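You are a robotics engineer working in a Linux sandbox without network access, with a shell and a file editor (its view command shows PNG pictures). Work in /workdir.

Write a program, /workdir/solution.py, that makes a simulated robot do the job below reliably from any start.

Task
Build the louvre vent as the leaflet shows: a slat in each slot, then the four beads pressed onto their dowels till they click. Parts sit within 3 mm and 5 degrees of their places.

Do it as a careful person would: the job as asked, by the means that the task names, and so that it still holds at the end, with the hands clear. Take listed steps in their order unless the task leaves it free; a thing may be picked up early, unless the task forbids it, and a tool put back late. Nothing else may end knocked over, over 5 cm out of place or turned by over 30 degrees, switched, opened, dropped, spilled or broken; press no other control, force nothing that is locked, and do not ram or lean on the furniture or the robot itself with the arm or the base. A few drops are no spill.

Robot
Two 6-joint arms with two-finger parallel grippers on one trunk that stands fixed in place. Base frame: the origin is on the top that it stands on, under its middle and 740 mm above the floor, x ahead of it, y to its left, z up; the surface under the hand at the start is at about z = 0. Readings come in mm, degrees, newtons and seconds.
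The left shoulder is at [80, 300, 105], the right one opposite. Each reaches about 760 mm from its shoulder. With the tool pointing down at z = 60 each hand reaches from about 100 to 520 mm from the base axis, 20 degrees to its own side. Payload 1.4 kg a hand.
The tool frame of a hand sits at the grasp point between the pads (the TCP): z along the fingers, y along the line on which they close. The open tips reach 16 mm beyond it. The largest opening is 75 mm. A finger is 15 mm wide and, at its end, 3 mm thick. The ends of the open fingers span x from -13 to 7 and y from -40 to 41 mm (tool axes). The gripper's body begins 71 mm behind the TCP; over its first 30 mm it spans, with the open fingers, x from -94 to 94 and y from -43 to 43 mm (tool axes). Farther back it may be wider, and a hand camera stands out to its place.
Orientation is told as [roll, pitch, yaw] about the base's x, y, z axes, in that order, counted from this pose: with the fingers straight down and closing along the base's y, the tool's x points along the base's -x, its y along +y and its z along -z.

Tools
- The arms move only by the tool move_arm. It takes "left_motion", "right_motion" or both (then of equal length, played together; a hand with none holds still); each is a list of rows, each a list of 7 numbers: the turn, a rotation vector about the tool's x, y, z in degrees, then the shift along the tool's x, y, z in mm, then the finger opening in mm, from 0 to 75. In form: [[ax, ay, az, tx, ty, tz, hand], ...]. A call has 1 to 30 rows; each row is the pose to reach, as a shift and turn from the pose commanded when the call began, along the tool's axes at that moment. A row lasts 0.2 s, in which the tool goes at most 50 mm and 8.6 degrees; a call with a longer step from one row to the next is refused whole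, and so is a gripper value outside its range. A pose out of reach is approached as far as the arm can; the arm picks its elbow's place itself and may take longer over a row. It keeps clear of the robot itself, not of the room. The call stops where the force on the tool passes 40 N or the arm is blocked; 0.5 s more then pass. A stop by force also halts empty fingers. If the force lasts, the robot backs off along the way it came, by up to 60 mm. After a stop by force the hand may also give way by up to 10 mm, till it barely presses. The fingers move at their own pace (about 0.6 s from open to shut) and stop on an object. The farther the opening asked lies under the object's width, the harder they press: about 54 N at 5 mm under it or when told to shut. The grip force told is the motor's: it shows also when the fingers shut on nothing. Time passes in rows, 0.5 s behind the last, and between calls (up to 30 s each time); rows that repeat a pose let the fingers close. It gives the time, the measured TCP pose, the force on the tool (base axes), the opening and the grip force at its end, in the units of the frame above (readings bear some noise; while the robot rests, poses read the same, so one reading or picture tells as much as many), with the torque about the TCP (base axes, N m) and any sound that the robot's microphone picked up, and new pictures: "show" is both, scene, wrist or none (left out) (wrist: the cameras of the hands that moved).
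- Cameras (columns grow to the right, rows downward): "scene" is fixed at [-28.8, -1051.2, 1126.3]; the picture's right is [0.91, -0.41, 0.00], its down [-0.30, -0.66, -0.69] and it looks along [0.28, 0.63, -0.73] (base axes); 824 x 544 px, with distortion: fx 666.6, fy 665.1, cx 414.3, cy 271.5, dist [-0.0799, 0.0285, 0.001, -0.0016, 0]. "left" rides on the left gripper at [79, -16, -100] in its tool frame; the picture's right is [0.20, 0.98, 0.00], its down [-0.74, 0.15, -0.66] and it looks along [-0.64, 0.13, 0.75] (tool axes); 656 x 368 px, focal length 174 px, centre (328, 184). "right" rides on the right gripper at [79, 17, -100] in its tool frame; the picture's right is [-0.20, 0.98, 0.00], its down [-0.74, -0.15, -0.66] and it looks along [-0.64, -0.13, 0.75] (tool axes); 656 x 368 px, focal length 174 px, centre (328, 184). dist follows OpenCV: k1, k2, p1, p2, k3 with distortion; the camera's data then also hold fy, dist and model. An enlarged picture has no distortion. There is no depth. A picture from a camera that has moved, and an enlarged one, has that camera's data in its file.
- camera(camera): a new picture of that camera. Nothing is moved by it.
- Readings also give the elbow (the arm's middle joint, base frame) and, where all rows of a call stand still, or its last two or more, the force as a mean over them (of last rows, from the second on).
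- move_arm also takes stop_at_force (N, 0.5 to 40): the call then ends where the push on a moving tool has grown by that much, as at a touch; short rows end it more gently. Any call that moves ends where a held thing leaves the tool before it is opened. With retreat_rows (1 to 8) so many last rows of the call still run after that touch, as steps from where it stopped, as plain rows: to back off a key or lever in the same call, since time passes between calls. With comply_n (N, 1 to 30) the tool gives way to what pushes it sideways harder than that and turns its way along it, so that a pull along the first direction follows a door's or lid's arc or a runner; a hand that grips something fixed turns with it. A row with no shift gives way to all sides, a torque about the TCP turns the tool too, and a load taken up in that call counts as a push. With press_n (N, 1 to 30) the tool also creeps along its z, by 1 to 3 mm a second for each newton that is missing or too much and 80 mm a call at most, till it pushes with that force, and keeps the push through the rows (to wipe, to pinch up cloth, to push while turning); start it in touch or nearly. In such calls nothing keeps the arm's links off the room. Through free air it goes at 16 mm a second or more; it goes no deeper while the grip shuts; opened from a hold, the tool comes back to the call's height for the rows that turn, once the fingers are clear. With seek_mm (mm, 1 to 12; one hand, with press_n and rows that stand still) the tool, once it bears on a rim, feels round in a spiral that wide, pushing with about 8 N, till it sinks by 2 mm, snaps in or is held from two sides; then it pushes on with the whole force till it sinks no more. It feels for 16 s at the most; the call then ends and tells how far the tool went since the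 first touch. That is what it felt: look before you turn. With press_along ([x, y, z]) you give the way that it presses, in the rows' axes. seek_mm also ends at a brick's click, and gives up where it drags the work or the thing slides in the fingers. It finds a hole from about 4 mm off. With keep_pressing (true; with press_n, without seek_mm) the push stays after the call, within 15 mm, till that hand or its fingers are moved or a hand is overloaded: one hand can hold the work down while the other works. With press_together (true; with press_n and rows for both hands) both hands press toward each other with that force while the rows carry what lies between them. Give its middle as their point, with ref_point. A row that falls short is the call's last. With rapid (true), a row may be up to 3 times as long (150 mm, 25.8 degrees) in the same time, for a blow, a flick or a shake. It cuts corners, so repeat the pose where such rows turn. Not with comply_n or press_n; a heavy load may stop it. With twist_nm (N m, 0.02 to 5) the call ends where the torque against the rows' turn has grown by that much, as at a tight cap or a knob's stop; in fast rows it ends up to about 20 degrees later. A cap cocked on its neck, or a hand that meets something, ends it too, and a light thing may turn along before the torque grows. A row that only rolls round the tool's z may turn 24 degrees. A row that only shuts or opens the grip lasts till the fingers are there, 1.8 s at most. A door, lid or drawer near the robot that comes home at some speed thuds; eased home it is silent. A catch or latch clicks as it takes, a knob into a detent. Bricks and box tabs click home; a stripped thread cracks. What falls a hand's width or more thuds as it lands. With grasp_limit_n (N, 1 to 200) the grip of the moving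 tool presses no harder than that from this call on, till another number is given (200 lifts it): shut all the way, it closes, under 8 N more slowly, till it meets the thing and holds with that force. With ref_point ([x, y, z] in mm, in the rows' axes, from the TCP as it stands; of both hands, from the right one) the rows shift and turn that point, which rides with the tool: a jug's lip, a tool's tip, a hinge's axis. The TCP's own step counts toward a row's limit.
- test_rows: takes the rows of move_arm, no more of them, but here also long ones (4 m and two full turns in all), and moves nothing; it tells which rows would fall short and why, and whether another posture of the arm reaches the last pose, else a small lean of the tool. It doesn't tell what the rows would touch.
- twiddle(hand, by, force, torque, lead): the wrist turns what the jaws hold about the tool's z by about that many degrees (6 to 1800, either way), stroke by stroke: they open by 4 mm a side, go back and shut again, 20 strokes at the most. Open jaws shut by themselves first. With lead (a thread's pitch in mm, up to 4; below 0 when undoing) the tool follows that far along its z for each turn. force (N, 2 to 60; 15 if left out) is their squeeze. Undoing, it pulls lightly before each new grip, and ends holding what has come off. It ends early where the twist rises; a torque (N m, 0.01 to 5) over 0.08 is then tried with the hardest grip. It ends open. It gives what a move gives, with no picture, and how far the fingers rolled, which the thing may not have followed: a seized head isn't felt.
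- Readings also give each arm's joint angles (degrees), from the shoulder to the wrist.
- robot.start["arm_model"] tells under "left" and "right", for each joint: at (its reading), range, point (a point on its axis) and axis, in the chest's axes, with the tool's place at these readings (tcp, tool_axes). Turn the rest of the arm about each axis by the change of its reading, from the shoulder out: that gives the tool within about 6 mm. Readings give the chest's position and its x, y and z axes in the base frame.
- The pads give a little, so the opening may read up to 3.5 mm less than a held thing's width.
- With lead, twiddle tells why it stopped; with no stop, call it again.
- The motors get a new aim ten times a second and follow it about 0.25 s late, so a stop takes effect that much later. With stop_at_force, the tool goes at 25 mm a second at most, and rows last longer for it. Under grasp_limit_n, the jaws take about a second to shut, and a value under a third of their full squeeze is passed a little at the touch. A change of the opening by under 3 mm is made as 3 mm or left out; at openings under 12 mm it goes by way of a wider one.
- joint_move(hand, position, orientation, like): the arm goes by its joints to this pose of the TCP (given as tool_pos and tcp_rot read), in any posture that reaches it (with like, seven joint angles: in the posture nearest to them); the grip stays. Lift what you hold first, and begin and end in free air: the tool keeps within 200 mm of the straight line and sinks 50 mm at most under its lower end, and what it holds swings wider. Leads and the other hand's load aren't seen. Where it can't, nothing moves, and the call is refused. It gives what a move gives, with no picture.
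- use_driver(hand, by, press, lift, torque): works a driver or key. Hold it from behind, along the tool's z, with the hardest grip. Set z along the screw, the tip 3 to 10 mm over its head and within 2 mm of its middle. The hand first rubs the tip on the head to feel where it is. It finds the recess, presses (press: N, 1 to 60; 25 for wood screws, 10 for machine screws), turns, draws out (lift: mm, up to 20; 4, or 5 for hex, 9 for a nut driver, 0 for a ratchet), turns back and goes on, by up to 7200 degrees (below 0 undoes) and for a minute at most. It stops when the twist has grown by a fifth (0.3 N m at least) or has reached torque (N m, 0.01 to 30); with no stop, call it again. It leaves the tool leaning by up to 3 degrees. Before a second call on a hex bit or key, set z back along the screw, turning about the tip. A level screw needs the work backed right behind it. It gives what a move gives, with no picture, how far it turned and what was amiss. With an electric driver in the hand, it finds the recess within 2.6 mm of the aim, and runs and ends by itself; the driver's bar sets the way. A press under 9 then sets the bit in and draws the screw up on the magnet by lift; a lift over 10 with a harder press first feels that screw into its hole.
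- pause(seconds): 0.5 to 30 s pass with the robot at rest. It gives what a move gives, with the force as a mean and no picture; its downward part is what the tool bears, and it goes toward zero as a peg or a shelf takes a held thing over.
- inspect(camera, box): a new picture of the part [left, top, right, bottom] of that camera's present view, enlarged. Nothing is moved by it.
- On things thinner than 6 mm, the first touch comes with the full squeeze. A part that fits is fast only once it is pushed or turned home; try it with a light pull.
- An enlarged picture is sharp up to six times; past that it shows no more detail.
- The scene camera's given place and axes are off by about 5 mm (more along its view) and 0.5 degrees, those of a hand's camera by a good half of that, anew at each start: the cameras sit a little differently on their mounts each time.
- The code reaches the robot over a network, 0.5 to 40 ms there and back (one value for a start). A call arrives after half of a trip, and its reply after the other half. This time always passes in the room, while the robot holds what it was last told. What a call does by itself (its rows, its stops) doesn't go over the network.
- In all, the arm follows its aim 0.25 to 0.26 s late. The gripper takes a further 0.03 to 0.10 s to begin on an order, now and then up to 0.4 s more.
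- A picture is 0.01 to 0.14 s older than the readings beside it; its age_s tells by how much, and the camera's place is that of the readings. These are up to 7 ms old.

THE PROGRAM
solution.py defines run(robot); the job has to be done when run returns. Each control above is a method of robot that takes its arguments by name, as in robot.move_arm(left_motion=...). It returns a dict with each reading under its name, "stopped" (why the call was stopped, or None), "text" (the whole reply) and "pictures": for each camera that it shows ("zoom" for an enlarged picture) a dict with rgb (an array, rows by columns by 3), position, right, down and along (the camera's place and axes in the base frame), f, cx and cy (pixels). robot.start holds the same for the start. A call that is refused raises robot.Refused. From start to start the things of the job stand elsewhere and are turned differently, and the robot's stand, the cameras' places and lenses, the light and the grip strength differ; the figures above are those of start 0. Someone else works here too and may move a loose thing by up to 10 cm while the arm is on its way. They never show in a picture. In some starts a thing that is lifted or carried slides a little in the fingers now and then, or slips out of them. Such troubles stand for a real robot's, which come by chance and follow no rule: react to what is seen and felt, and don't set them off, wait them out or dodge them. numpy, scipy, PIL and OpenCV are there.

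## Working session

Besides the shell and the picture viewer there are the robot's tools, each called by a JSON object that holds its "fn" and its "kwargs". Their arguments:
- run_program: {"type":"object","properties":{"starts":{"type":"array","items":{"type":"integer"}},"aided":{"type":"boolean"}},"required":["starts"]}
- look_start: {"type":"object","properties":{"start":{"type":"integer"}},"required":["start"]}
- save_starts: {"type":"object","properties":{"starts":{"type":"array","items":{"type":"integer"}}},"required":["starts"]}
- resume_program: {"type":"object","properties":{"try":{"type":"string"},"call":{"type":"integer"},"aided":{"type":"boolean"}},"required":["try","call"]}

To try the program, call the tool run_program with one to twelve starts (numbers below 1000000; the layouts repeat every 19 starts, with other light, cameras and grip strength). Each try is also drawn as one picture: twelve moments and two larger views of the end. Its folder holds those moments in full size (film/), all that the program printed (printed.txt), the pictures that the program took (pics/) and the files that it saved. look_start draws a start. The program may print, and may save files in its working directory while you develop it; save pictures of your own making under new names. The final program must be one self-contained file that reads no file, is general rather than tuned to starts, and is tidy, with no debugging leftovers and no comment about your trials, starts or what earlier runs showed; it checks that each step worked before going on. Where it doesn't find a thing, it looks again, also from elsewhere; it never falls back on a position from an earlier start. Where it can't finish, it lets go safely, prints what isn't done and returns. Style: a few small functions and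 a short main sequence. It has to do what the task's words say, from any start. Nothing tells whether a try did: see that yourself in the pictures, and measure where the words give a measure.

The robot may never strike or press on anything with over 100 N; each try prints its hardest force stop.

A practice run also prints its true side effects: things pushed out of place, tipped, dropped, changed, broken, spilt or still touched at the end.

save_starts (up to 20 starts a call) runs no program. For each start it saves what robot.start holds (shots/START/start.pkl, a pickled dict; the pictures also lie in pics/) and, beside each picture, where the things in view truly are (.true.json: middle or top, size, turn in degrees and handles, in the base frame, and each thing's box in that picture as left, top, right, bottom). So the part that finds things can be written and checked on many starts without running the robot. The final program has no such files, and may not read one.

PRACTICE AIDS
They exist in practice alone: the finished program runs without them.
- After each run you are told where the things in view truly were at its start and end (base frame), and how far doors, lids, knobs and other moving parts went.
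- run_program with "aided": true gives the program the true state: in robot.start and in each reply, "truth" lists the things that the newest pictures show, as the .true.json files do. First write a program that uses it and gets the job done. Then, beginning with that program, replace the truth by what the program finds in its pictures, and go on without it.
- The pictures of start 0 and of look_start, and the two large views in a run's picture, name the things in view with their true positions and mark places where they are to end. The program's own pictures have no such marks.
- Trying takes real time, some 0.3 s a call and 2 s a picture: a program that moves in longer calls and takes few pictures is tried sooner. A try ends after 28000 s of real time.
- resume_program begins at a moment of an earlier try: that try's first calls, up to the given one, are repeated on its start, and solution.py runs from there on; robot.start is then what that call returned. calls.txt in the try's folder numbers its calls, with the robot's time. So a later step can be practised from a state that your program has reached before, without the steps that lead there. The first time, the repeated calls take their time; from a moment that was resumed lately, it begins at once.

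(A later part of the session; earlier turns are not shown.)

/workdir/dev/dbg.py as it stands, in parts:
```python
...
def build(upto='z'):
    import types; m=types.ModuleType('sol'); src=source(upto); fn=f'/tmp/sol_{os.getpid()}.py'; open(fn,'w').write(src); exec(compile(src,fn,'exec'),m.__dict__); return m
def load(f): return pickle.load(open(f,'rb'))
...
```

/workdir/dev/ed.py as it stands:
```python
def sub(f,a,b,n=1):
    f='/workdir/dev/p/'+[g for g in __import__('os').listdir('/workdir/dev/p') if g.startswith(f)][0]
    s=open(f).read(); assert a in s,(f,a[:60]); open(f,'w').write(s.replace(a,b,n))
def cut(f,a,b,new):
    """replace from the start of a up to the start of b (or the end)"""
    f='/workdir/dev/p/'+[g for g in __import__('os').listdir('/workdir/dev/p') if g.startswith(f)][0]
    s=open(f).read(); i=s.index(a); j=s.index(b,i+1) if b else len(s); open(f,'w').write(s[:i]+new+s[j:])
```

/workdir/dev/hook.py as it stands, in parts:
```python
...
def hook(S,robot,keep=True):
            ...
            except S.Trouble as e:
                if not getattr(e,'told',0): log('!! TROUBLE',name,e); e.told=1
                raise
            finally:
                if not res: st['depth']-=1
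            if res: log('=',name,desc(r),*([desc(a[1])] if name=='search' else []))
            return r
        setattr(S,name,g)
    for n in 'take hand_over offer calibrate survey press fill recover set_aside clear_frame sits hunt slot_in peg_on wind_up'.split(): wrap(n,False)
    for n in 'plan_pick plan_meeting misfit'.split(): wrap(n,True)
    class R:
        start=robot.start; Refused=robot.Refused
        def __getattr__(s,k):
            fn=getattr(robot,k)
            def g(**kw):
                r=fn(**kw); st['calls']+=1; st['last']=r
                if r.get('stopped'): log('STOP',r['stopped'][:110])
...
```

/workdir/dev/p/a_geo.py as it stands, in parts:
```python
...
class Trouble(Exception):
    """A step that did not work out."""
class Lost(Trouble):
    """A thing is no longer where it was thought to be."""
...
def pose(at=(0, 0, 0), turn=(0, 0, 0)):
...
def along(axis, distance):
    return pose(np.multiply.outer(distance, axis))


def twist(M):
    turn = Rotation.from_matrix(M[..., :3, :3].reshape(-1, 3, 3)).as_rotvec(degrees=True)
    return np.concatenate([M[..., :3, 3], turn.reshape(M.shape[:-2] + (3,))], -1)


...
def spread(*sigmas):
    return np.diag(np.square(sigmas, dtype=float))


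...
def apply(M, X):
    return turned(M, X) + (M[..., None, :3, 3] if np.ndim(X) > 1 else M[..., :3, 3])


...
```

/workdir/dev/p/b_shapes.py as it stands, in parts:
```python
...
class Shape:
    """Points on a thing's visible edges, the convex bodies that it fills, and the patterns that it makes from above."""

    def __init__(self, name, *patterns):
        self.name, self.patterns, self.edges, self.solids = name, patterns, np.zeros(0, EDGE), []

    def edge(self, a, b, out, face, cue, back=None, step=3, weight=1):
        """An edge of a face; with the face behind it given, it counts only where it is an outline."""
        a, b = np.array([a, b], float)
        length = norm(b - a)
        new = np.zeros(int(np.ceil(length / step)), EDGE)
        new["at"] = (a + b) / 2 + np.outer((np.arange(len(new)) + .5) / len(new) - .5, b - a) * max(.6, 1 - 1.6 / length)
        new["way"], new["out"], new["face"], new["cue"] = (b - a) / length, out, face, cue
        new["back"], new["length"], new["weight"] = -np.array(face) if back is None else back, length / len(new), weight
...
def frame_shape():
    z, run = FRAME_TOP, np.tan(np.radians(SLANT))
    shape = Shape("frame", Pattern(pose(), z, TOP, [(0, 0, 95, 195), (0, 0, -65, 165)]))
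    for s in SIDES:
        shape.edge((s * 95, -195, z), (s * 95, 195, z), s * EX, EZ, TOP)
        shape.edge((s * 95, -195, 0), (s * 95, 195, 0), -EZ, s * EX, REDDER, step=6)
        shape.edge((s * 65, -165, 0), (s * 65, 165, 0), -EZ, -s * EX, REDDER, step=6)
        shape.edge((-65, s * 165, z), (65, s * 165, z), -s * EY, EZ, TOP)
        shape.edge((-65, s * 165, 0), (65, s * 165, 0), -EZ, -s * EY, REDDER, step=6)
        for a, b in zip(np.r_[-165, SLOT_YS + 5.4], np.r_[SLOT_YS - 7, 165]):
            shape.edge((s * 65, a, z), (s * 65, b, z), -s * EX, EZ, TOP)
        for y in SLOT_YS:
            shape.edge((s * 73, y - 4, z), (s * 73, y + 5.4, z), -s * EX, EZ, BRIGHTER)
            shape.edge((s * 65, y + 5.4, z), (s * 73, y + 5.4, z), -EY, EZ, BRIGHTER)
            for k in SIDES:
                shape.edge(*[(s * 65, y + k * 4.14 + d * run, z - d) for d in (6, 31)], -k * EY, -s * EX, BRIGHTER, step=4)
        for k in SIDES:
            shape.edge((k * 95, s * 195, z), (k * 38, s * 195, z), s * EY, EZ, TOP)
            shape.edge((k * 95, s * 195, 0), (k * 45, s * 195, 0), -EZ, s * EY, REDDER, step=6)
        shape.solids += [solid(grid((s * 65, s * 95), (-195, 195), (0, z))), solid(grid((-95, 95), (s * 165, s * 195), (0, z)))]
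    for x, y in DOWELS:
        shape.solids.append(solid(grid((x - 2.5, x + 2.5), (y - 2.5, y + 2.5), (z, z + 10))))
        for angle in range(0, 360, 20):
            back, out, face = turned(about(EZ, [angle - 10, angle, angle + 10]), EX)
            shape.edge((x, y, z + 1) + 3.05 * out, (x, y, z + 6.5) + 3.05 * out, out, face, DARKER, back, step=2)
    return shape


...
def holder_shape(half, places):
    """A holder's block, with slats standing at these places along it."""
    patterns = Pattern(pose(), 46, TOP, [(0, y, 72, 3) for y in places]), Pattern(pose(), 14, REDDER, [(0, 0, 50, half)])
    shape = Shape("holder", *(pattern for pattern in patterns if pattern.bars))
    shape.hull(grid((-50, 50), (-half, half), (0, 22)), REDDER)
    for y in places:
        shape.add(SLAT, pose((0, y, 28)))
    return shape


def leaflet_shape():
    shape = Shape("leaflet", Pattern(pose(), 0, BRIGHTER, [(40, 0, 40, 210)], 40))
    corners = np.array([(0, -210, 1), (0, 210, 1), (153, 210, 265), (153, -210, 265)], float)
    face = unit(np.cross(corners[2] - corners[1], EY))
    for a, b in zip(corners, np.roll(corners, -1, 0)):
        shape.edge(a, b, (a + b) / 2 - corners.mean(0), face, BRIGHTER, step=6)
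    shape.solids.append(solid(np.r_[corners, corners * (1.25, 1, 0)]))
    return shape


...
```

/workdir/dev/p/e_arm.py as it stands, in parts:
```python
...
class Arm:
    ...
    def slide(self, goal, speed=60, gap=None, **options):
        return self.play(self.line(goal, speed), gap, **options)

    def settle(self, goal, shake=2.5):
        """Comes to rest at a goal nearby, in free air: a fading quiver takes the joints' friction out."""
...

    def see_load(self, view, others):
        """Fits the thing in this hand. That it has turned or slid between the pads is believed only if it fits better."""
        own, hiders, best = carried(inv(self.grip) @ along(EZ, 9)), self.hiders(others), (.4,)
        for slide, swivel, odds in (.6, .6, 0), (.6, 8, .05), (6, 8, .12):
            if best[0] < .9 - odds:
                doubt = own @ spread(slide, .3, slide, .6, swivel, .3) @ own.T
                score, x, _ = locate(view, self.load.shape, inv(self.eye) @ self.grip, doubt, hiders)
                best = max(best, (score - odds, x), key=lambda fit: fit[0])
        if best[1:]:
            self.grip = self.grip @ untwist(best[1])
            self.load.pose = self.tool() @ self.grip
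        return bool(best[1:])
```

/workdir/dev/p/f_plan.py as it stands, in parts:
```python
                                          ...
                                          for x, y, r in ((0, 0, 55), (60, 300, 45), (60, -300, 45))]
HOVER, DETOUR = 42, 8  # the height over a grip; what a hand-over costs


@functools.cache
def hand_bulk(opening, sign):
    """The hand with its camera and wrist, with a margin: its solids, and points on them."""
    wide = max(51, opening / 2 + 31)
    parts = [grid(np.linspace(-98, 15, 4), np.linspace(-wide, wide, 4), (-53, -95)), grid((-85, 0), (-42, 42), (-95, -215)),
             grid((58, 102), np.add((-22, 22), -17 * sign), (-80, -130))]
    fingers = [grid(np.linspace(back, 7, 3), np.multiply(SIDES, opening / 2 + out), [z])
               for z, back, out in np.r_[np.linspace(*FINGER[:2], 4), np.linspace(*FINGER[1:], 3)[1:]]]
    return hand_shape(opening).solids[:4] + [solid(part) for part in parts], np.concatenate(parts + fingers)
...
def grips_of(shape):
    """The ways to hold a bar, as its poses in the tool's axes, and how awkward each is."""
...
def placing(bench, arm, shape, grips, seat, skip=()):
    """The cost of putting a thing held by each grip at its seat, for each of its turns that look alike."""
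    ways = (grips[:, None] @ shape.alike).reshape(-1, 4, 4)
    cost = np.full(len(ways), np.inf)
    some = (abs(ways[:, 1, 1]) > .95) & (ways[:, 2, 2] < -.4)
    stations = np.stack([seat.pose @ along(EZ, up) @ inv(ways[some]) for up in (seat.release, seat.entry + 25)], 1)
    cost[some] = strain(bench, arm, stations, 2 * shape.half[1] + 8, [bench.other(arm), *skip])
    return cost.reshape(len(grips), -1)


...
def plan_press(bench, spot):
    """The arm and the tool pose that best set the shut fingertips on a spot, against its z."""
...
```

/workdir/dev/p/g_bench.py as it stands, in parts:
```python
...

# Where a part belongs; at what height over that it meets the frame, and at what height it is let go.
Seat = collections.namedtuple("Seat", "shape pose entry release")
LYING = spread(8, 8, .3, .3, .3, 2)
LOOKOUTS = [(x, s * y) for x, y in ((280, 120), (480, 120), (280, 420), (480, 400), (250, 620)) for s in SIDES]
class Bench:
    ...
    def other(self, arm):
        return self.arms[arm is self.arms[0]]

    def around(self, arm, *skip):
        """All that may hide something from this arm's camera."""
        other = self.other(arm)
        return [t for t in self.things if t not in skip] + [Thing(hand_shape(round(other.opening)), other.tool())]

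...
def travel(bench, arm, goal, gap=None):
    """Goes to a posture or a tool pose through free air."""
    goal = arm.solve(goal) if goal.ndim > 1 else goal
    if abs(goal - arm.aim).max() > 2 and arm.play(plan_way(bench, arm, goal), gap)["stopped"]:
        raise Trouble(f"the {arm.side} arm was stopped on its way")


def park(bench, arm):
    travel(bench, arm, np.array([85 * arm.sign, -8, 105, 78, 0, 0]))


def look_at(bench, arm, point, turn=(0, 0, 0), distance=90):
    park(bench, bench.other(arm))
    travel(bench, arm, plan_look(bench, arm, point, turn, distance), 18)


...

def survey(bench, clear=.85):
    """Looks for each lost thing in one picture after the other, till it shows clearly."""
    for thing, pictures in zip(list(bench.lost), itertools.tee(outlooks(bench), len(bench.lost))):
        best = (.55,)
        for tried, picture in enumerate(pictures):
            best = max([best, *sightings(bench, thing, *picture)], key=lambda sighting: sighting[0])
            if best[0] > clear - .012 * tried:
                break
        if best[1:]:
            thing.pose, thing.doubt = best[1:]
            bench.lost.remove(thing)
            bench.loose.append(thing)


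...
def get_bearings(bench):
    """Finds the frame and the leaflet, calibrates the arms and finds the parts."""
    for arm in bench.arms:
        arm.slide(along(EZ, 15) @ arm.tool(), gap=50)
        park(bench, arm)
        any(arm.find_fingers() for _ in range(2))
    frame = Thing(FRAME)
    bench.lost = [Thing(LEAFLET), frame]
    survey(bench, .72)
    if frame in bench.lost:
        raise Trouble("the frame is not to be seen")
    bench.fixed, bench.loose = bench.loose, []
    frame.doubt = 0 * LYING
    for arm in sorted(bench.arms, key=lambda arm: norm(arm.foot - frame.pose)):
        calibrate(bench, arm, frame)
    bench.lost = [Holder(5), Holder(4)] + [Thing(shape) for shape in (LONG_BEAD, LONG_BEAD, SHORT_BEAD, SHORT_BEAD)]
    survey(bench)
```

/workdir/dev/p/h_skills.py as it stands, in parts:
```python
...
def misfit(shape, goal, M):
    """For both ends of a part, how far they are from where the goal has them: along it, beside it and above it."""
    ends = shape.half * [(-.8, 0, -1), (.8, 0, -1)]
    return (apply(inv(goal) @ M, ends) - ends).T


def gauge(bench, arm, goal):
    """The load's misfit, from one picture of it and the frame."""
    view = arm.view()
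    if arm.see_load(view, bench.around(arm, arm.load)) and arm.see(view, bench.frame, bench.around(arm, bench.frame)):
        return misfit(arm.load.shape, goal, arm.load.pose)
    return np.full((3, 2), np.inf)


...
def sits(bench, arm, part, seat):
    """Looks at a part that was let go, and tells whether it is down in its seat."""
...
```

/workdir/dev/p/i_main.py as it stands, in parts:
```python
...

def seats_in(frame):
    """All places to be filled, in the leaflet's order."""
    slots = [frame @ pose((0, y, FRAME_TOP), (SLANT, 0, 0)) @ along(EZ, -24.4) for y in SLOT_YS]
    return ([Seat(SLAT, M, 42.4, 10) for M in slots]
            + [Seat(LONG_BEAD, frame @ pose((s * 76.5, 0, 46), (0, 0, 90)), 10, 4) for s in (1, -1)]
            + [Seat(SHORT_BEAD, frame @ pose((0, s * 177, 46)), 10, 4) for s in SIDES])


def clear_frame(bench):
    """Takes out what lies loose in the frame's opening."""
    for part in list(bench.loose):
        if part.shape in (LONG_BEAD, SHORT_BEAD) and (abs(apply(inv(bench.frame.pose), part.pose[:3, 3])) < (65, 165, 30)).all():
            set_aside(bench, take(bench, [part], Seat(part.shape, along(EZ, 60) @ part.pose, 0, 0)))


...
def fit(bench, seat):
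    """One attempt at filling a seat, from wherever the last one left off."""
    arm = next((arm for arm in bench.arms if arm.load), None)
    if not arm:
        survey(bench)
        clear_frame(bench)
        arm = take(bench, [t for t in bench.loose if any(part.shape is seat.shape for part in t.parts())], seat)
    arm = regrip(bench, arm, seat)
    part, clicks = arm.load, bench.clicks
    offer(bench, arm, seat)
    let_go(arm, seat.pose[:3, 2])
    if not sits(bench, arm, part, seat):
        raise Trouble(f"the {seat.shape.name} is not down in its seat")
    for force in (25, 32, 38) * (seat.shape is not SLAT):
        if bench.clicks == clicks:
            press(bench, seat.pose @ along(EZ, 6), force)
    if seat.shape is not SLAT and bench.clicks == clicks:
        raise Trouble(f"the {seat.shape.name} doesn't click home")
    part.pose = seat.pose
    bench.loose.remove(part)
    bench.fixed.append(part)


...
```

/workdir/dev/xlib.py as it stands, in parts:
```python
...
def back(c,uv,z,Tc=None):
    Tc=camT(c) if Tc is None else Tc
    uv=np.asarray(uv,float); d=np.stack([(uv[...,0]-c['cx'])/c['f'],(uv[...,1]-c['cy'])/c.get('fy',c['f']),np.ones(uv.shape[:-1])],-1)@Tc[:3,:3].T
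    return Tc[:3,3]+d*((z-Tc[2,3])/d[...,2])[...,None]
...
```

```bash
cd /workdir/dev; cat > /tmp/e2.py <<'EOF'
import sys; sys.path.insert(0,'/workdir/dev')
from ed import *
sub('e','def see_load(self, view, others):','def see_load(self, view, others, margin=.1):')
sub('e','(.6, .6, 0), (.6, 8, .05), (6, 8, .12):','(.6, .6, 0), (.6, 10, margin), (6, 8, 1.5 * margin):')
sub('e','''That it has turned or slid between the pads is believed only if it fits better."""''','''That it has turned or slid between the pads has to fit better by a margin."""''')
sub('g','''# Where a part belongs; at what height over that it meets the frame, and at what height it is let go.
Seat = collections.namedtuple("Seat", "shape pose entry release")
''','')
sub('f','''HOVER, DETOUR = 42, 8  # the height over a grip; what a hand-over costs
''','''HOVER, DETOUR = 42, 8  # the height over a grip; what a hand-over costs
# Where a part belongs, at what height over that it meets the frame, and the stages of its way in.
Seat = collections.namedtuple("Seat", "shape pose entry stages")


def hand_at(seat, grip, height, slope=0, shift=0):
    """The tool's pose with the part's near end at a height over the way in, the part sloping and shifted toward that end."""
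    end = np.sign(grip[..., 0, :1])
    corner = seat.shape.half * (end * EX - EZ)
    return seat.pose @ pose(corner + end * shift * EX + (seat.entry + height) * EZ, end * slope * EY) @ pose(-corner) @ inv(grip)
''')
sub('f','''np.stack([seat.pose @ along(EZ, up) @ inv(ways[some]) for up in (seat.release, seat.entry + 25)], 1)''','''np.stack([hand_at(seat, ways[some], *stage) for stage in seat.stages[::-1]], 1)''')
cut('h','def gauge(',None,'''def gauge(bench, arm, goal, margin=None):
    """How far the load is from where this tool pose would have it. With a margin, its place in the hand is checked, too."""
    view, meant = arm.view(), goal @ arm.grip
    if margin and not arm.see_load(view, bench.around(arm, arm.load), margin):
        raise Trouble(f"the {arm.load.shape.name} doesn't show in the hand")
    if not arm.see(view, bench.frame, bench.around(arm, bench.frame)):
        raise Trouble("the frame doesn't show")
    return misfit(arm.load.shape, meant, arm.load.pose)


def slot_in(bench, arm, seat):
    """Dips the slat's near end into its slot, leans it on the slot's end, then lowers the other end."""
    dip, slope, shift = seat.stages[1]
    for heights in [(12, 4)] + [(16, 10, 4)] * 3:
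        for goal in (hand_at(seat, arm.grip, height, slope, shift) for height in heights):
            arm.slide(goal, 20)
            off = gauge(bench, arm, goal)
        if (abs(off).T < (2, 1.4, 2.5)).all():
            for stage in (1.5, slope, shift), (dip, slope, shift), (dip, slope, 1.8), (dip, 0, 1.8), (dip - 3, 0, 0):
                arm.slide(hand_at(seat, arm.grip, *stage), 12, stop_at_force=25)
            return True


def peg_on(bench, arm, seat):
    """Brings the bead to rest just over its dowels."""
    for height, allowed in zip((10, 4, 4, 4, 4, 4), (0, .8, .8, 1, 1.2, 1.5)):
        goal = hand_at(seat, arm.grip, height)
        arm.settle(goal)
        if norm(gauge(bench, arm, goal, .1)[:2], axis=0).max() < allowed:
            return True


def offer(bench, arm, seat):
    """Lines the load up with its seat by sight, and lowers it in; or else draws it back."""
    park(bench, bench.other(arm))
    travel(bench, arm, hand_at(seat, arm.grip, *seat.stages[0]))
    gauge(bench, arm, arm.tool(), .1)
    try:
        if (slot_in if seat.shape is SLAT else peg_on)(bench, arm, seat):
            goal = hand_at(seat, arm.grip, *seat.stages[-1])
            arm.slide(goal, 20, stop_at_force=20)
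            off = gauge(bench, arm, goal, .17)
            if abs(off[:2]).max() < 4.5 and off[2].max() < (10 if seat.shape is SLAT else 4.5):
                return
        raise Trouble(f"the {seat.shape.name} didn't go in")
    except Trouble:
        height = apply(inv(seat.pose), (arm.tool() @ arm.grip)[:3, 3])[2]
        arm.slide(along(seat.pose[:3, 2], seat.entry + 25 - height) @ arm.tool(), 30)
        raise


def heights_in(bench, arm, part, seat):
    """Looks at a part that was let go, and tells how far its ends stand above the seat."""
    look_at(bench, arm, seat.pose[:3, 3], (0, 0, 0), 75)
    view = arm.view()
    part.pose, part.doubt = seat.pose @ along(EZ, 2), spread(1.5, 1, 7, 2, 2, .7)
    arm.see(view, bench.frame, bench.around(arm, bench.frame))
    if not arm.see(view, part, bench.around(arm, part)):
        raise Lost(part, "is not in its seat")
    off = misfit(seat.shape, seat.pose, part.pose)
    if abs(off[:2]).max() > 3.5 or off[2].max() > seat.entry - 5:
        raise Trouble(f"the {seat.shape.name} lies beside its seat")
    return off[2]


def press(bench, spot, travel_mm, force):
    """Pushes with the shut fingertips on a spot that should give way by so much."""
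    arm, tool = plan_press(bench, spot)
    up = spot[:3, 2]
    park(bench, bench.other(arm))
    travel(bench, arm, along(up, 35) @ tool, 0)
    arm.see(arm.view(), bench.frame, bench.around(arm, bench.frame))
    arm.settle(along(up, 12) @ tool)
    arm.slide(along(up, -travel_mm - force * .7) @ tool, 10, stop_at_force=force)
    arm.slide(along(up, 35) @ tool)


def drive_home(bench, arm, part, seat, clicks):
    """Presses a bead till it clicks, and a slat if it has stuck on its way down."""
    for force in 25, 32, 38, None:
        heights = heights_in(bench, arm, part, seat)
        if heights.max() < 2.8 and (seat.shape is SLAT or bench.clicks > clicks):
            return
        if force and seat.shape is SLAT:
            press(bench, part.pose @ pose((30 * np.sign(heights[1] - heights[0]), 0, 18)), heights.mean(), force / 2)
        elif force:
            press(bench, seat.pose @ along(EZ, 7), 1, force)
    raise Trouble(f"the {seat.shape.name} doesn't go home")
''')
sub('h','travel_mm, force','give, force'); sub('h','-travel_mm - force','-give - force')
cut('i','def seats_in(','def clear_frame','''def seats_in(frame):
    """All places to be filled, in the leaflet's order. A stage is a height, a slope and a shift."""
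    slots = [frame @ pose((0, y, FRAME_TOP), (SLANT, 0, 0)) @ along(EZ, -24.4) for y in SLOT_YS]
    return ([Seat(SLAT, M, 42.4, [(25, 0, -30), (-7.5, 6, -2.5), (-32,)]) for M in slots]
            + [Seat(LONG_BEAD, frame @ pose((s * 76.5, 0, 46), (0, 0, 90)), 10, [(25,), (-6,)]) for s in (1, -1)]
            + [Seat(SHORT_BEAD, frame @ pose((0, s * 177, 46)), 10, [(25,), (-6,)]) for s in SIDES])


''')
sub('i','Seat(part.shape, along(EZ, 60) @ part.pose, 0, 0)','Seat(part.shape, part.pose, 60, [(0,)])')
cut('i','    if not sits(','    part.pose = seat.pose','''    drive_home(bench, arm, part, seat, clicks)
''')
EOF
python3 /tmp/e2.py; sed -i 's/sits hunt slot_in/drive_home hunt slot_in/' hook.py; python3 -c "
from dbg import *
S=build(); seat=S.seats_in(S.pose((300,0,0)))[0]; g=S.grips_of(S.SLAT)[0][3]; print(S.twist(S.inv(seat.pose)@S.hand_at(seat,g,-7.5,6,-2.5)@g)); print(S.hand_at(seat,S.grips_of(S.SLAT)[0][:5],3).shape)"
cd /workdir/runs/018_start3;  grep -vE 'sightings' log.txt | awk '{n=substr($1,2)+0; if(n>=55 && n<=116) print}' | cut -c1-130 | grep -v 'see frame' | head -30
```

```text
[ 0.22 -0.   42.38  0.   -6.   -0.  ]
(5, 4, 4)
c55  > survey t124
c87  FOUND [('leaflet', [586, 162, -2]), ('frame', [352, 156, 0]), ('holder', [267, -235, 3]), ('holder', [223, 504, -30]), ('long
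c87  > fill seat slat@[351, 22, 20] t276
c87   > survey t276
c87   > clear_frame t276
c87   > take seat slat@[351, 22, 20] t276
c87    = plan_pick right holder@[267, -235, 0] slat@[262, -151, 28] [1, 0, 21, 0, -170, 0]
c91    L542 p35 see holder 0.75 0.2 2.1 1.8 -0.1 -0.2 0.3
c91    = plan_pick right holder@[266, -232, 0] slat@[261, -148, 28] [1, 0, 21, 0, -170, 0]
c94    L543 p36 see holder 0.76 -0.2 -0.4 -0.2 -0.0 -0.1 -0.2
c100    L544 p37 see_load slat 0.69 0.1 0.2 -0.1 0.1 -0.1 -0.1
c100    L545 p37 see_load slat 0.68 0.1 0.2 -0.0 0.2 -0.7 -0.0
c100    L546 p37 see_load slat 0.90 -1.9 0.1 -1.1 0.2 0.2 -0.0
c100   > offer right seat slat@[351, 22, 20] t302
c102    L547 p38 see_load slat 0.59 0.2 0.0 0.0 0.0 -0.0 -0.0
c102    L548 p38 see_load slat 0.63 0.2 0.0 -0.0 -0.1 -0.7 -0.0
c102    L549 p38 see_load slat 0.82 0.7 -0.2 -3.6 -0.6 -4.2 0.1
c102    = misfit [[1.2,0.8],[-3.1,-2.0],[-7.4,1.6]]
c102    > slot_in right seat slat@[351, 22, 20] t305
c104     L551 p39 see_load slat 0.80 -0.1 -0.0 -0.0 -0.1 0.0 0.1
c104     L552 p39 see_load slat 0.78 -0.1 -0.0 -0.0 -0.1 0.1 0.0
c104     = misfit [[0.2,0.2],[-1.7,-2.5],[0.7,0.6]]
c106     L554 p40 see_load slat 0.74 -0.1 0.0 -0.1 -0.1 0.0 0.0
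c106     L555 p40 see_load slat 0.74 -0.1 0.0 -0.0 -0.0 0.1 0.0
c106     L556 p40 see_load slat 0.83 -0.1 0.2 2.3 0.5 4.5 -0.0
c106     = misfit [[-1.2,-1.2],[0.9,0.5],[-0.5,-1.3]]
c112     L558 p41 see_load slat 0.75 0.1 0.0 -0.0 0.0 -0.0 -0.0
c112     L559 p41 see_load slat 0.75 0.1 0.0 -0.0 0.0 -0.1 0.0
c112     L560 p41 see_load slat 0.83 0.0 0.2 2.7 0.5 4.2 0.0
c112     = misfit [[-1.2,-1.2],[0.2,-0.0],[-8.6,-9.3]]
```

```bash
cd /workdir/runs/018_start3; grep -E 'sightings holder' log.txt | cut -c1-130 | head -24
```

```text
c62   L123 p24 sightings holder 0.72 -0.6 0.7 2.0 -0.2 -0.0 0.8 @ [ 250. -180.]
c62   L124 p24 sightings holder 0.76 1.7 0.8 2.1 -0.0 -0.0 0.8 @ [ 249. -222.]
c62   L131 p24 sightings holder 0.76 -1.4 -2.1 2.1 -0.0 -0.0 0.8 @ [ 252. -219.]
c62   L134 p24 sightings holder 0.72 -3.2 9.7 1.7 -0.3 -0.0 0.8 @ [ 252. -189.]
c68   L151 p26 sightings holder 0.79 -1.6 -0.1 3.7 -0.4 -0.3 0.5 @ [ 248. -196.]
c68   L152 p26 sightings holder 0.79 0.8 2.2 3.6 -0.4 -0.3 0.5 @ [ 249. -241.]
c68   L156 p26 sightings holder 0.91 -0.3 2.5 -0.4 -0.2 -0.1 0.2 @ [195. 472.]
c73   L235 p26 sightings holder 0.91 1.1 3.0 -0.1 -0.2 -0.1 0.2 @ [183. 454.]
c73   L238 p26 sightings holder 0.80 0.7 1.7 0.7 -0.3 -0.1 0.2 @ [203. 491.]
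c87   L347 p34 sightings holder 0.87 -1.4 0.2 1.9 0.3 0.1 0.1 @ [206. 489.]
c87   L348 p34 sightings holder 0.93 -1.0 -0.1 1.5 0.3 0.1 0.2 @ [186. 453.]
c87   L349 p34 sightings holder 0.75 -1.7 0.9 1.8 0.3 0.1 0.1 @ [227. 525.]
c87   L350 p34 sightings holder 0.72 -4.7 0.5 1.3 0.1 0.1 0.3 @ [168. 414.]
c87   L355 p34 sightings holder 0.88 -0.7 10.4 2.5 0.2 0.0 0.0 @ [200. 480.]
c87   L357 p34 sightings holder 0.91 -2.5 9.1 1.8 0.2 0.1 -2.2 @ [183. 444.]
```

```bash
cd /workdir/dev; cat > /tmp/e3.py <<'EOF'
import sys; sys.path.insert(0,'/workdir/dev')
from ed import *
sub('b','''    """Points on a thing's visible edges, the convex bodies that it fills, and the patterns that it makes from above."""

    def __init__(self, name, *patterns):
        self.name, self.patterns, self.edges, self.solids = name, patterns, np.zeros(0, EDGE), []''','''    """Points on a thing's visible edges, the convex bodies that it fills, and the patterns that it makes from above."""

    def __init__(self, name, *patterns, sure=.78):
        self.name, self.patterns, self.edges, self.solids = name, patterns, np.zeros(0, EDGE), []
        self.sure = sure  # the share of its edges that has to fit to rule out a look-alike''')
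sub('b','''(0, 0, -65, 165)]))''','''(0, 0, -65, 165)]), sure=.68)''')
sub('b','''if pattern.bars))''','''if pattern.bars), sure=.86)''')
sub('b','''[(40, 0, 40, 210)], 40))''','''[(40, 0, 40, 210)], 40), sure=.68)''')
sub('g','def survey(bench, clear=.85):','def survey(bench):')
sub('g','for tried, picture in enumerate(pictures):','for picture in pictures:')
sub('g','clear - .012 * tried','thing.shape.sure')
sub('g','survey(bench, .72)','survey(bench)')
EOF
python3 /tmp/e3.py; cd ../runs; for r in 018_start0 018_start2 018_start6; do grep -E 'sightings (frame|leaflet|long|short)' $r/log.txt | cut -d' ' -f5-9 | awk '{printf "%s ", $0}' | sed 's/sightings//g' | cut -c1-600; echo; done
```

```text
p5  leaflet 0.94 98.8 p5  leaflet 0.94 97.9 p5  leaflet 0.94 155.9 p5  leaflet 0.94 99.7 p5  leaflet 0.94 155.1 p5  leaflet 0.94 1.8 p5  frame 0.97 -0.8 p12  long bead 0.91 p12  long bead 0.91 p12  long bead 0.91 p12  short bead 0.89 p12  short bead 0.80 p12  short bead 0.80 p13  short bead 0.85 

p5  leaflet 0.86 146.5 p5  leaflet 0.86 146.4 p5  leaflet 0.86 146.3 p5  leaflet 0.87 -11.8 p5  leaflet 0.87 92.7 p5  leaflet 0.76 153.3 p5  leaflet 0.87 92.8 p5  frame 0.76 -0.9 p5  frame 0.80 -4.2 p12  long bead 0.82 p14  long bead 0.71 p14  long bead 0.78 p15  long bead 0.84 p14  long bead 0.78 p16  long bead 0.71 p18  long bead 0.90 p18  long bead 0.88 p12  short bead 0.81 p12  short bead 0.74 p13  short bead 0.81 p13  short bead 0.74 p14  short bead 0.84 p12  short bead 0.74 p13  short bead 0.74 p16  short bead 0.89 

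p5  leaflet 0.93 103.0 p5  leaflet 0.93 102.5 p5  leaflet 0.93 102.2 p5  frame 0.79 -1.1 p12  long bead 0.89 p12  long bead 0.89 p12  long bead 0.72 p12  long bead 0.73 p12  long bead 0.89 p12  long bead 0.72 p12  long bead 0.73 p12  long bead 0.70 p12  short bead 0.86 p12  short bead 0.84 p12  short bead 0.84 p13  short bead 0.84 
```

{"fn": "run_program", "kwargs": {"starts": [0,2,3,6]}}

```text
start 0: the program ran to its end; ended at 941 s after 541 calls; force stops 0; side effects: none; picture: runs/019_start0/film.png
truly, at the start (base frame, mm): louvre slat middle [365.0, 315.0, 28.0], turned -91.0 degrees; louvre slat middle [364.0, 273.0, 28.0], turned -91.0 degrees; louvre slat middle [364.0, 231.0, 28.0], turned -91.0 degrees; louvre slat middle [363.0, 189.0, 28.0], turned -91.0 degrees; louvre slat middle [362.0, 147.0, 28.0], turned -91.0 degrees; louvre slat middle [217.0, -371.0, 28.0], turned -110.0 degrees; louvre slat middle [203.0, -411.0, 28.0], turned -110.0 degrees; louvre slat middle [189.0, -450.0, 28.0], turned -110.0 degrees; louvre slat middle [175.0, -490.0, 28.0], turned -110.0 degrees; long bead middle [481.0, -157.0, 6.0], turned -88.0 degrees; short bead middle [595.0, 226.0, 6.0], turned 28.0 degrees; long bead middle [533.0, -150.0, 6.0], turned -90.0 degrees; short bead middle [507.0, -510.0, 6.0], turned -51.0 degrees; slat holder middle [364.0, 231.0, 11.0], turned -91.0 degrees; slat holder middle [196.0, -430.0, 11.0], turned -110.0 degrees
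truly, at the end (base frame, mm): louvre slat middle [335.0, -12.0, 20.0], turned -90.0 degrees; louvre slat middle [335.0, -46.0, 20.0], turned -90.0 degrees; louvre slat middle [335.0, -80.0, 20.0], turned -90.0 degrees; louvre slat middle [335.0, -114.0, 20.0], turned -90.0 degrees; louvre slat middle [335.0, -148.0, 20.0], turned -90.0 degrees; louvre slat middle [335.0, -182.0, 20.0], turned -90.0 degrees; louvre slat middle [335.0, -216.0, 20.0], turned -90.0 degrees; louvre slat middle [335.0, -284.0, 20.0], turned -90.0 degrees; louvre slat middle [335.0, -250.0, 20.0], turned -90.0 degrees; long bead middle [411.0, -150.0, 46.0], turned -90.0 degrees; short bead middle [595.0, 226.0, 6.0], turned 28.0 degrees; long bead middle [258.0, -150.0, 46.0], turned 90.0 degrees; short bead middle [404.0, -449.0, 6.0], turned -121.0 degrees; slat holder middle [195.0, -433.0, 11.0], turned -110.0 degrees; slat holder middle [364.0, 232.0, 11.0], turned -91.0 degrees
c340 Trying again: the slat didn't go in
c365 Trying again: the slat didn't go in
c530 Trying again: the frame doesn't show
c531 Trying again: the frame doesn't show
c532 Trying again: the frame doesn't show
c533 Trying again: the frame doesn't show
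c534 Trying again: the frame doesn't show
c535 Trying again: the frame doesn't show
c536 Stopped, as the frame doesn't show. Not done: short bead 1, short bead 2
541 839

start 2: the program ran to its end; ended at 934 s after 487 calls; force stops 0; side effects: none; picture: runs/019_start2/film.png
truly, at the start (base frame, mm): louvre slat middle [256.0, 434.0, 28.0], turned -101.0 degrees; louvre slat middle [248.0, 393.0, 28.0], turned -101.0 degrees; louvre slat middle [240.0, 351.0, 28.0], turned -101.0 degrees; louvre slat middle [232.0, 310.0, 28.0], turned -101.0 degrees; louvre slat middle [224.0, 269.0, 28.0], turned -101.0 degrees; louvre slat middle [302.0, -302.0, 28.0], turned -126.0 degrees; louvre slat middle [278.0, -335.0, 28.0], turned -126.0 degrees; louvre slat middle [253.0, -369.0, 28.0], turned -126.0 degrees; louvre slat middle [228.0, -403.0, 28.0], turned -126.0 degrees; long bead middle [431.0, -56.0, 6.0], turned -90.0 degrees; short bead middle [389.0, 539.0, 6.0], turned -72.0 degrees; long bead middle [478.0, -14.0, 6.0], turned -88.0 degrees; short bead middle [515.0, -343.0, 6.0], turned 61.0 degrees; slat holder middle [265.0, -352.0, 11.0], turned -126.0 degrees; slat holder middle [240.0, 351.0, 11.0], turned -101.0 degrees; leaflet middle [618.0, -1.0, 133.0], turned -89.0 degrees
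truly, at the end (base frame, mm): louvre slat middle [289.0, 95.0, 34.0], turned -88.0 degrees; louvre slat middle [285.0, 70.0, 20.0], turned -90.0 degrees; louvre slat middle [240.0, 353.0, 28.0], turned -100.0 degrees; louvre slat middle [285.0, 36.0, 20.0], turned 90.0 degrees; louvre slat middle [285.0, 2.0, 20.0], turned 90.0 degrees; louvre slat middle [285.0, -134.0, 20.0], turned -90.0 degrees; louvre slat middle [284.0, -100.0, 20.0], turned -90.0 degrees; louvre slat middle [285.0, -66.0, 20.0], turned -90.0 degrees; louvre slat middle [285.0, -32.0, 20.0], turned -90.0 degrees; long bead middle [431.0, -56.0, 6.0], turned -90.0 degrees; short bead middle [389.0, 539.0, 6.0], turned -72.0 degrees; long bead middle [478.0, -14.0, 6.0], turned -88.0 degrees; short bead middle [515.0, -343.0, 6.0], turned 61.0 degrees; slat holder middle [240.0, 353.0, 11.0], turned -100.0 degrees; slat holder middle [266.0, -352.0, 11.0], turned -126.0 degrees
c328 Trying again: the slat is not in its seat
c393 Trying again: the holder couldn't be gripped
c411 Trying again: the holder couldn't be gripped
c430 Trying again: the holder couldn't be gripped
c448 Trying again: the holder couldn't be gripped
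c467 Trying again: the holder couldn't be gripped
c485 Stopped, as the holder couldn't be gripped. Not done: slat 8, slat 9, long bead 1, long bead 2, short bead 1, short bead 2
487 792

start 3: the program ran to its end; ended at 977 s after 458 calls; force stops 1, the hardest at 46 N; side effects: none; picture: runs/019_start3/film.png
truly, at the start (base frame, mm): louvre slat middle [241.0, 549.0, 28.0], turned -119.0 degrees; louvre slat middle [220.0, 512.0, 28.0], turned -119.0 degrees; louvre slat middle [199.0, 475.0, 28.0], turned -119.0 degrees; louvre slat middle [179.0, 439.0, 28.0], turned -119.0 degrees; louvre slat middle [158.0, 402.0, 28.0], turned -119.0 degrees; louvre slat middle [247.0, -153.0, 28.0], turned -87.0 degrees; louvre slat middle [249.0, -195.0, 28.0], turned -87.0 degrees; louvre slat middle [252.0, -237.0, 28.0], turned -87.0 degrees; louvre slat middle [254.0, -279.0, 28.0], turned -87.0 degrees; long bead middle [516.0, -38.0, 6.0], turned 93.0 degrees; short bead middle [467.0, 445.0, 6.0], turned 170.0 degrees; long bead middle [328.0, 153.0, 6.0], turned -74.0 degrees; short bead middle [442.0, -140.0, 6.0], turned -14.0 degrees; slat holder middle [250.0, -216.0, 11.0], turned -87.0 degrees; slat holder middle [199.0, 475.0, 11.0], turned -119.0 degrees; leaflet middle [662.0, 152.0, 133.0], turned -93.0 degrees
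truly, at the end (base frame, mm): louvre slat middle [241.0, 549.0, 28.0], turned -119.0 degrees; louvre slat middle [220.0, 512.0, 28.0], turned -119.0 degrees; louvre slat middle [199.0, 475.0, 28.0], turned -119.0 degrees; louvre slat middle [179.0, 439.0, 28.0], turned -119.0 degrees; louvre slat middle [158.0, 402.0, 28.0], turned -119.0 degrees; louvre slat middle [335.0, 16.0, 20.0], turned -90.0 degrees; louvre slat middle [335.0, 50.0, 20.0], turned -90.0 degrees; louvre slat middle [335.0, 77.0, 30.0], turned -90.0 degrees; louvre slat middle [172.0, -6.0, 18.0], turned 0.0 degrees; long bead middle [516.0, -38.0, 6.0], turned 93.0 degrees; short bead middle [467.0, 445.0, 6.0], turned 170.0 degrees; long bead middle [328.0, 233.0, 33.0], turned -89.0 degrees; short bead middle [442.0, -140.0, 6.0], turned -14.0 degrees; slat holder middle [199.0, 475.0, 11.0], turned -119.0 degrees; slat holder middle [251.0, -215.0, 11.0], turned -87.0 degrees
c155 Trying again: the short bead is not where it was
c300 Trying again: the slat doesn't go home
c327 Trying again: the slat didn't go in
c352 Trying again: the slat didn't go in
c377 Trying again: the slat didn't go in
c402 Trying again: the slat didn't go in
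c427 Trying again: the slat didn't go in
c452 Stopped, as the slat didn't go in. Not done: slat 3, slat 4, slat 5, slat 6, slat 7, slat 8, slat 9, long bead 1, long bead 2, short bead 1, short bead 2
458 859

start 6: the program ran to its end; ended at 844 s after 472 calls; force stops 0; side effects: none; picture: runs/019_start6/film.png
truly, at the start (base frame, mm): louvre slat middle [245.0, 679.0, 28.0], turned -74.0 degrees; louvre slat middle [257.0, 639.0, 28.0], turned -74.0 degrees; louvre slat middle [269.0, 599.0, 28.0], turned -74.0 degrees; louvre slat middle [280.0, 558.0, 28.0], turned -74.0 degrees; louvre slat middle [292.0, 518.0, 28.0], turned -74.0 degrees; louvre slat middle [188.0, -29.0, 28.0], turned -84.0 degrees; louvre slat middle [193.0, -71.0, 28.0], turned -84.0 degrees; louvre slat middle [197.0, -112.0, 28.0], turned -84.0 degrees; louvre slat middle [202.0, -154.0, 28.0], turned -84.0 degrees; long bead middle [466.0, 192.0, 6.0], turned 93.0 degrees; short bead middle [534.0, 551.0, 6.0], turned -82.0 degrees; long bead middle [533.0, 250.0, 6.0], turned -90.0 degrees; short bead middle [444.0, -90.0, 6.0], turned 149.0 degrees; leaflet middle [666.0, 247.0, 133.0], turned -91.0 degrees; slat holder middle [195.0, -92.0, 11.0], turned -84.0 degrees; slat holder middle [269.0, 599.0, 11.0], turned -74.0 degrees
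truly, at the end (base frame, mm): louvre slat middle [335.0, 388.0, 20.0], turned -90.0 degrees; louvre slat middle [335.0, 354.0, 20.0], turned -90.0 degrees; louvre slat middle [335.0, 320.0, 20.0], turned -90.0 degrees; louvre slat middle [335.0, 286.0, 20.0], turned -90.0 degrees; louvre slat middle [335.0, 252.0, 20.0], turned -90.0 degrees; louvre slat middle [335.0, 116.0, 20.0], turned -90.0 degrees; louvre slat middle [335.0, 150.0, 20.0], turned -90.0 degrees; louvre slat middle [335.0, 184.0, 20.0], turned -90.0 degrees; louvre slat middle [335.0, 218.0, 20.0], turned -90.0 degrees; long bead middle [411.0, 250.0, 46.0], turned 90.0 degrees; short bead middle [534.0, 551.0, 6.0], turned -82.0 degrees; long bead middle [508.0, 249.0, 6.0], turned -89.0 degrees; short bead middle [444.0, -90.0, 6.0], turned 149.0 degrees; slat holder middle [268.0, 601.0, 11.0], turned -74.0 degrees
c106 Trying again: the slat didn't go in
c436 Trying again: the frame doesn't show
c437 Trying again: the frame doesn't show
c441 Trying again: the frame doesn't show
c442 Trying again: the frame doesn't show
c455 Trying again: the frame doesn't show
c456 Trying again: the frame doesn't show
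c467 Stopped, as the frame doesn't show. Not done: long bead 2, short bead 1, short bead 2
472 760
```

```bash
cd /workdir/dev; cat > lg.sh <<'EOF'
#!/bin/bash
# lg.sh run from to [exclude-regex]
grep -vE "sightings${4:+|$4}" /workdir/runs/$1*/log.txt | grep -vE '> (survey|clear_frame)' | awk -v a=$2 -v b=$3 '{n=substr($1,2)+0; if(n>=a && n<=b) print}' | sed -E 's/ +/ /g; s/-?0\.0\b/0/g' | cut -c1-${W:-120}
EOF
chmod +x lg.sh; ./lg.sh 019_start0 505 531; echo; ./lg.sh 019_start6 425 437; echo; ./lg.sh 019_start2 305 328;  ./lg.sh 019_start2 380 393
```

```text
c506 L333 p162 see frame 0.85 -0.7 1.3 0.3 0.1 0 0.2
c506 L334 p162 see long bead 0.89 -0.3 -0.6 -1.0 0.2 -0.3 0
c506 = misfit [[-0.3,-0.3],[-0.7,-0.5],[0.4,1.6]]
c506 > press [246, -142, 53, 0, 0, 90] 1 25 t796
c508 L335 p163 see frame 0.82 0.1 0.6 0.2 0.2 0 -0.1
c510 STOP stopped in row 13 (right hand): the force on the tool changed by as much as was asked; the commanded pose now 
c510 TXT heard: snap
c513 L336 p164 see frame 0.86 0 0 -0.3 -0.1 0 0.2
c513 L337 p164 see long bead 0.87 -0.3 -0.6 -2.1 0 -0.1 -0.1
c513 = misfit [[-0.3,-0.3],[-0.4,-0.8],[-0.3,0]]
c513 > fill seat short bead@[322, -319, 46] t805
c513 > take seat short bead@[322, -319, 46] t805
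c513 = plan_pick right short bead@[493, -504, 6] short bead@[493, -504, 6] [-1, 0, 14, 0, -160, 0]
c515 L338 p165 see short bead 0.94 1.2 -0.3 0.4 0 0 0
c515 = plan_pick right short bead@[494, -503, 6] short bead@[494, -503, 6] [-1, 0, 14, 0, -160, 0]
c518 L339 p166 see short bead 0.95 0.4 -1.6 0.8 -0.2 -0.3 0
c525 L340 p167 see_load short bead 0.94 -1.4 0 0.5 0.1 0.1 0
c525 > offer right seat short bead@[322, -319, 46] t818
c527 L341 p168 see_load short bead 0.92 0.1 -0.1 0 -0.1 0 0
c527 L342 p168 see frame 0.71 3.5 -0.3 3.5 0 -0.8 -0.1
c527 = misfit [[-2.1,-2.2],[0,0.2],[-2.4,-4.5]]
c527 > peg_on right seat short bead@[322, -319, 46] t823
c529 L343 p169 see_load short bead 0.91 0 0 -0.1 -0.1 -0.1 0
c529 L344 p169 see frame 0.30 -0.2 -0.2 -0.3 0 0 0
c529 !! TROUBLE peg_on the frame doesn't show
c530 PRINT Trying again: the frame doesn't show
c530 > offer right seat short bead@[322, -319, 46] t827
c531 L345 p170 see_load short bead 0.91 0 0 0 -0.1 0 0
c531 L346 p170 see frame 0.44 0.3 -0.3 0 0 0 0
c531 !! TROUBLE offer the frame doesn't show
c531 PRINT Trying again: the frame doesn't show
c531 > offer right seat short bead@[322, -319, 46] t828

c426 L511 p143 see_load long bead 0.93 0.1 0.1 0 0.2 -0.2 -0.1
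c426 L512 p143 see frame 0.60 0.5 -0.2 0.8 0 -0.2 -0.1
c426 = misfit [[0.2,0.2],[0.4,0.5],[-1.0,-0.2]]
c426 > peg_on left seat long bead@[260, 244, 46] t694
c429 L513 p144 see_load long bead 0.92 0.1 0.1 0.1 0 0 0
c429 L514 p144 see frame 0.55 -0.5 0.5 -0.4 0 0.1 0.1
c429 = misfit [[-0.2,-0.2],[-0.7,-1.2],[1.1,0.8]]
c431 L515 p145 see_load long bead 0.84 0 0.1 0.1 0 0 0
c431 L516 p145 see frame 0.46 -0.3 0.2 -0.3 0 0.1 0
c431 = misfit [[-0.3,-0.3],[-0.3,-1.5],[-0.1,0.2]]
c433 L517 p146 see_load long bead 0.87 0 0.1 0.1 0 -0.1 0
c433 L518 p146 see frame 0.46 -0.2 0 -0.1 0 0 0
c433 = misfit [[0,0],[-0.3,-0.6],[-0.4,0.1]]
c434 STOP stopped in row 3 (left hand): the force on the tool changed by as much as was asked; the commanded pose now li
c435 L519 p147 see_load long bead 0.88 0.1 0 0 0.1 -0.1 -0.1
c435 L520 p147 see frame 0.39 -0.2 -0.2 -0.1 0 0 -0.1
c436 !! TROUBLE offer the frame doesn't show
c436 PRINT Trying again: the frame doesn't show
c436 > offer left seat long bead@[260, 244, 46] t708
c437 L521 p148 see_load long bead 0.93 -0.1 -0.1 -0.1 0.1 0 -0.1
c437 L522 p148 see frame 0.29 -0.3 0.5 -0.2 0.1 0.1 0.1
c437 !! TROUBLE offer the frame doesn't show
c437 PRINT Trying again: the frame doesn't show
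c437 > offer left seat long bead@[260, 244, 46] t708

c310 L268 p95 see_load slat 0.65 0.3 -0.1 0.2 0.1 0 0.2
c310 L269 p95 see_load slat 0.76 -0.2 -0.2 -0.1 -0.1 1.3 0.3
c310 L270 p95 see_load slat 0.77 -0.6 -0.2 1.2 0 0.6 0.4
c310 > offer left seat slat@[294, 109, 20] t528
c313 L271 p96 see_load slat 0.81 -0.1 0 0 0.1 0 0.1
c313 L272 p96 see frame 0.84 -1.1 1.1 0.4 0.1 0.1 0
c313 = misfit [[0.9,0.9],[-1.2,-0.9],[0,0.2]]
c313 > slot_in left seat slat@[294, 109, 20] t537
c315 L273 p97 see frame 0.87 0.2 -0.1 1.1 -0.2 -0.1 0
c315 = misfit [[0,0],[-1.6,-2.1],[-1.5,-1.7]]
c317 L274 p98 see frame 0.76 -0.1 0.5 -0.5 0.1 0.1 0
c317 = misfit [[1.4,1.3],[-1.1,-0.1],[-1.1,-1.4]]
c324 L275 p99 see_load slat 0.52 0 0 -0.1 0.2 -0.1 0.2
c324 L276 p99 see_load slat 0.60 0.4 0 0.1 0 -1.8 0.1
c324 L277 p99 see_load slat 0.54 2.8 0 0.5 0 -0.1 0.1
c324 L278 p99 see frame 0.77 1.0 0.7 -1.4 0.2 0.1 0.1
c324 = misfit [[0.5,0.5],[0.9,2.0],[2.2,3.5]]
c326 > drive_home left slat@[295, 103, 32] seat slat@[294, 109, 20] 0 t553
c328 L279 p100 see frame 0.92 -1.3 -0.8 0 -0.1 0.1 -0.1
c328 L280 p100 see slat 0.34 0 0 2.0 0.2 0.3 0.1
c328 !! TROUBLE drive_home the slat is not in its seat
c328 PRINT Trying again: the slat is not in its seat
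c380 L401 p122 see holder 0.94 -0.1 0.8 -0.2 -0.2 0.1 0.5
c380 = plan_pick left holder@[248, 360, 0] slat@[248, 360, 28] [2, 0, 20, 0, -150, 0]
c382 TXT left hand out of reach, approached as far as the arm can: row 2 (row 2: the arm would meet the robot's body; sh
c383 L402 p123 see holder 0.93 0.4 -0.4 -0.2 -0.2 0 0
c384 TXT left hand out of reach, approached as far as the arm can: row 1 (row 1: the arm would meet the robot's body; sh
c385 TXT left hand out of reach, approached as far as the arm can: row 1 (row 1: the arm would meet the robot's body; sh
c386 TXT left hand out of reach, approached as far as the arm can: row 1 (row 1: the arm would meet the robot's body; sh
c387 TXT left hand out of reach, approached as far as the arm can: row 2 (row 2: the arm would meet the robot's body; sh
c388 TXT left hand out of reach, approached as far as the arm can: row 1 (row 1: the arm would meet the robot's body; sh
c389 TXT left hand out of reach, approached as far as the arm can: row 1 (row 1: the arm would meet the robot's body; sh
c390 TXT left hand out of reach, approached as far as the arm can: row 1 (row 1: the arm would meet the robot's body; sh
c393 !! TROUBLE take the holder couldn't be gripped
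c393 PRINT Trying again: the holder couldn't be gripped
```

```bash
cd /workdir/dev; python3 show.py 019_start0 341+342 343+344; cp ../v/a.png /tmp/1.png; python3 show.py 019_start6 517+518 521+522; cp ../v/a.png /tmp/2.png;  python3 show.py 019_start2 274 276+278; python3 -c "
import cv2,numpy as np
cv2.imwrite('/workdir/v/a.png',np.vstack([cv2.imread(f) for f in ('/tmp/1.png','/tmp/2.png','/workdir/v/a.png')]))"; grep -m2 'out of reach' ../runs/019_start2/log.txt | cut -c1-260; grep -c 'out of reach' ../runs/01[489]*/log.txt
```

```text
c382    TXT left hand out of reach, approached as far as the arm can: row 2 (row 2: the arm would meet the robot's body; short by 7.0 mm and 0.0 degrees)
c384    TXT left hand out of reach, approached as far as the arm can: row 1 (row 1: the arm would meet the robot's body; short by 17.0 mm and 4.0 degrees)
../runs/014_start0/log.txt:0
../runs/014_start2/log.txt:0
../runs/014_start3/log.txt:0
../runs/014_start6/log.txt:0
../runs/018_start0/log.txt:0
../runs/018_start2/log.txt:0
../runs/018_start3/log.txt:0
../runs/018_start6/log.txt:0
../runs/019_start0/log.txt:0
../runs/019_start2/log.txt:45
../runs/019_start3/log.txt:0
../runs/019_start6/log.txt:0
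```

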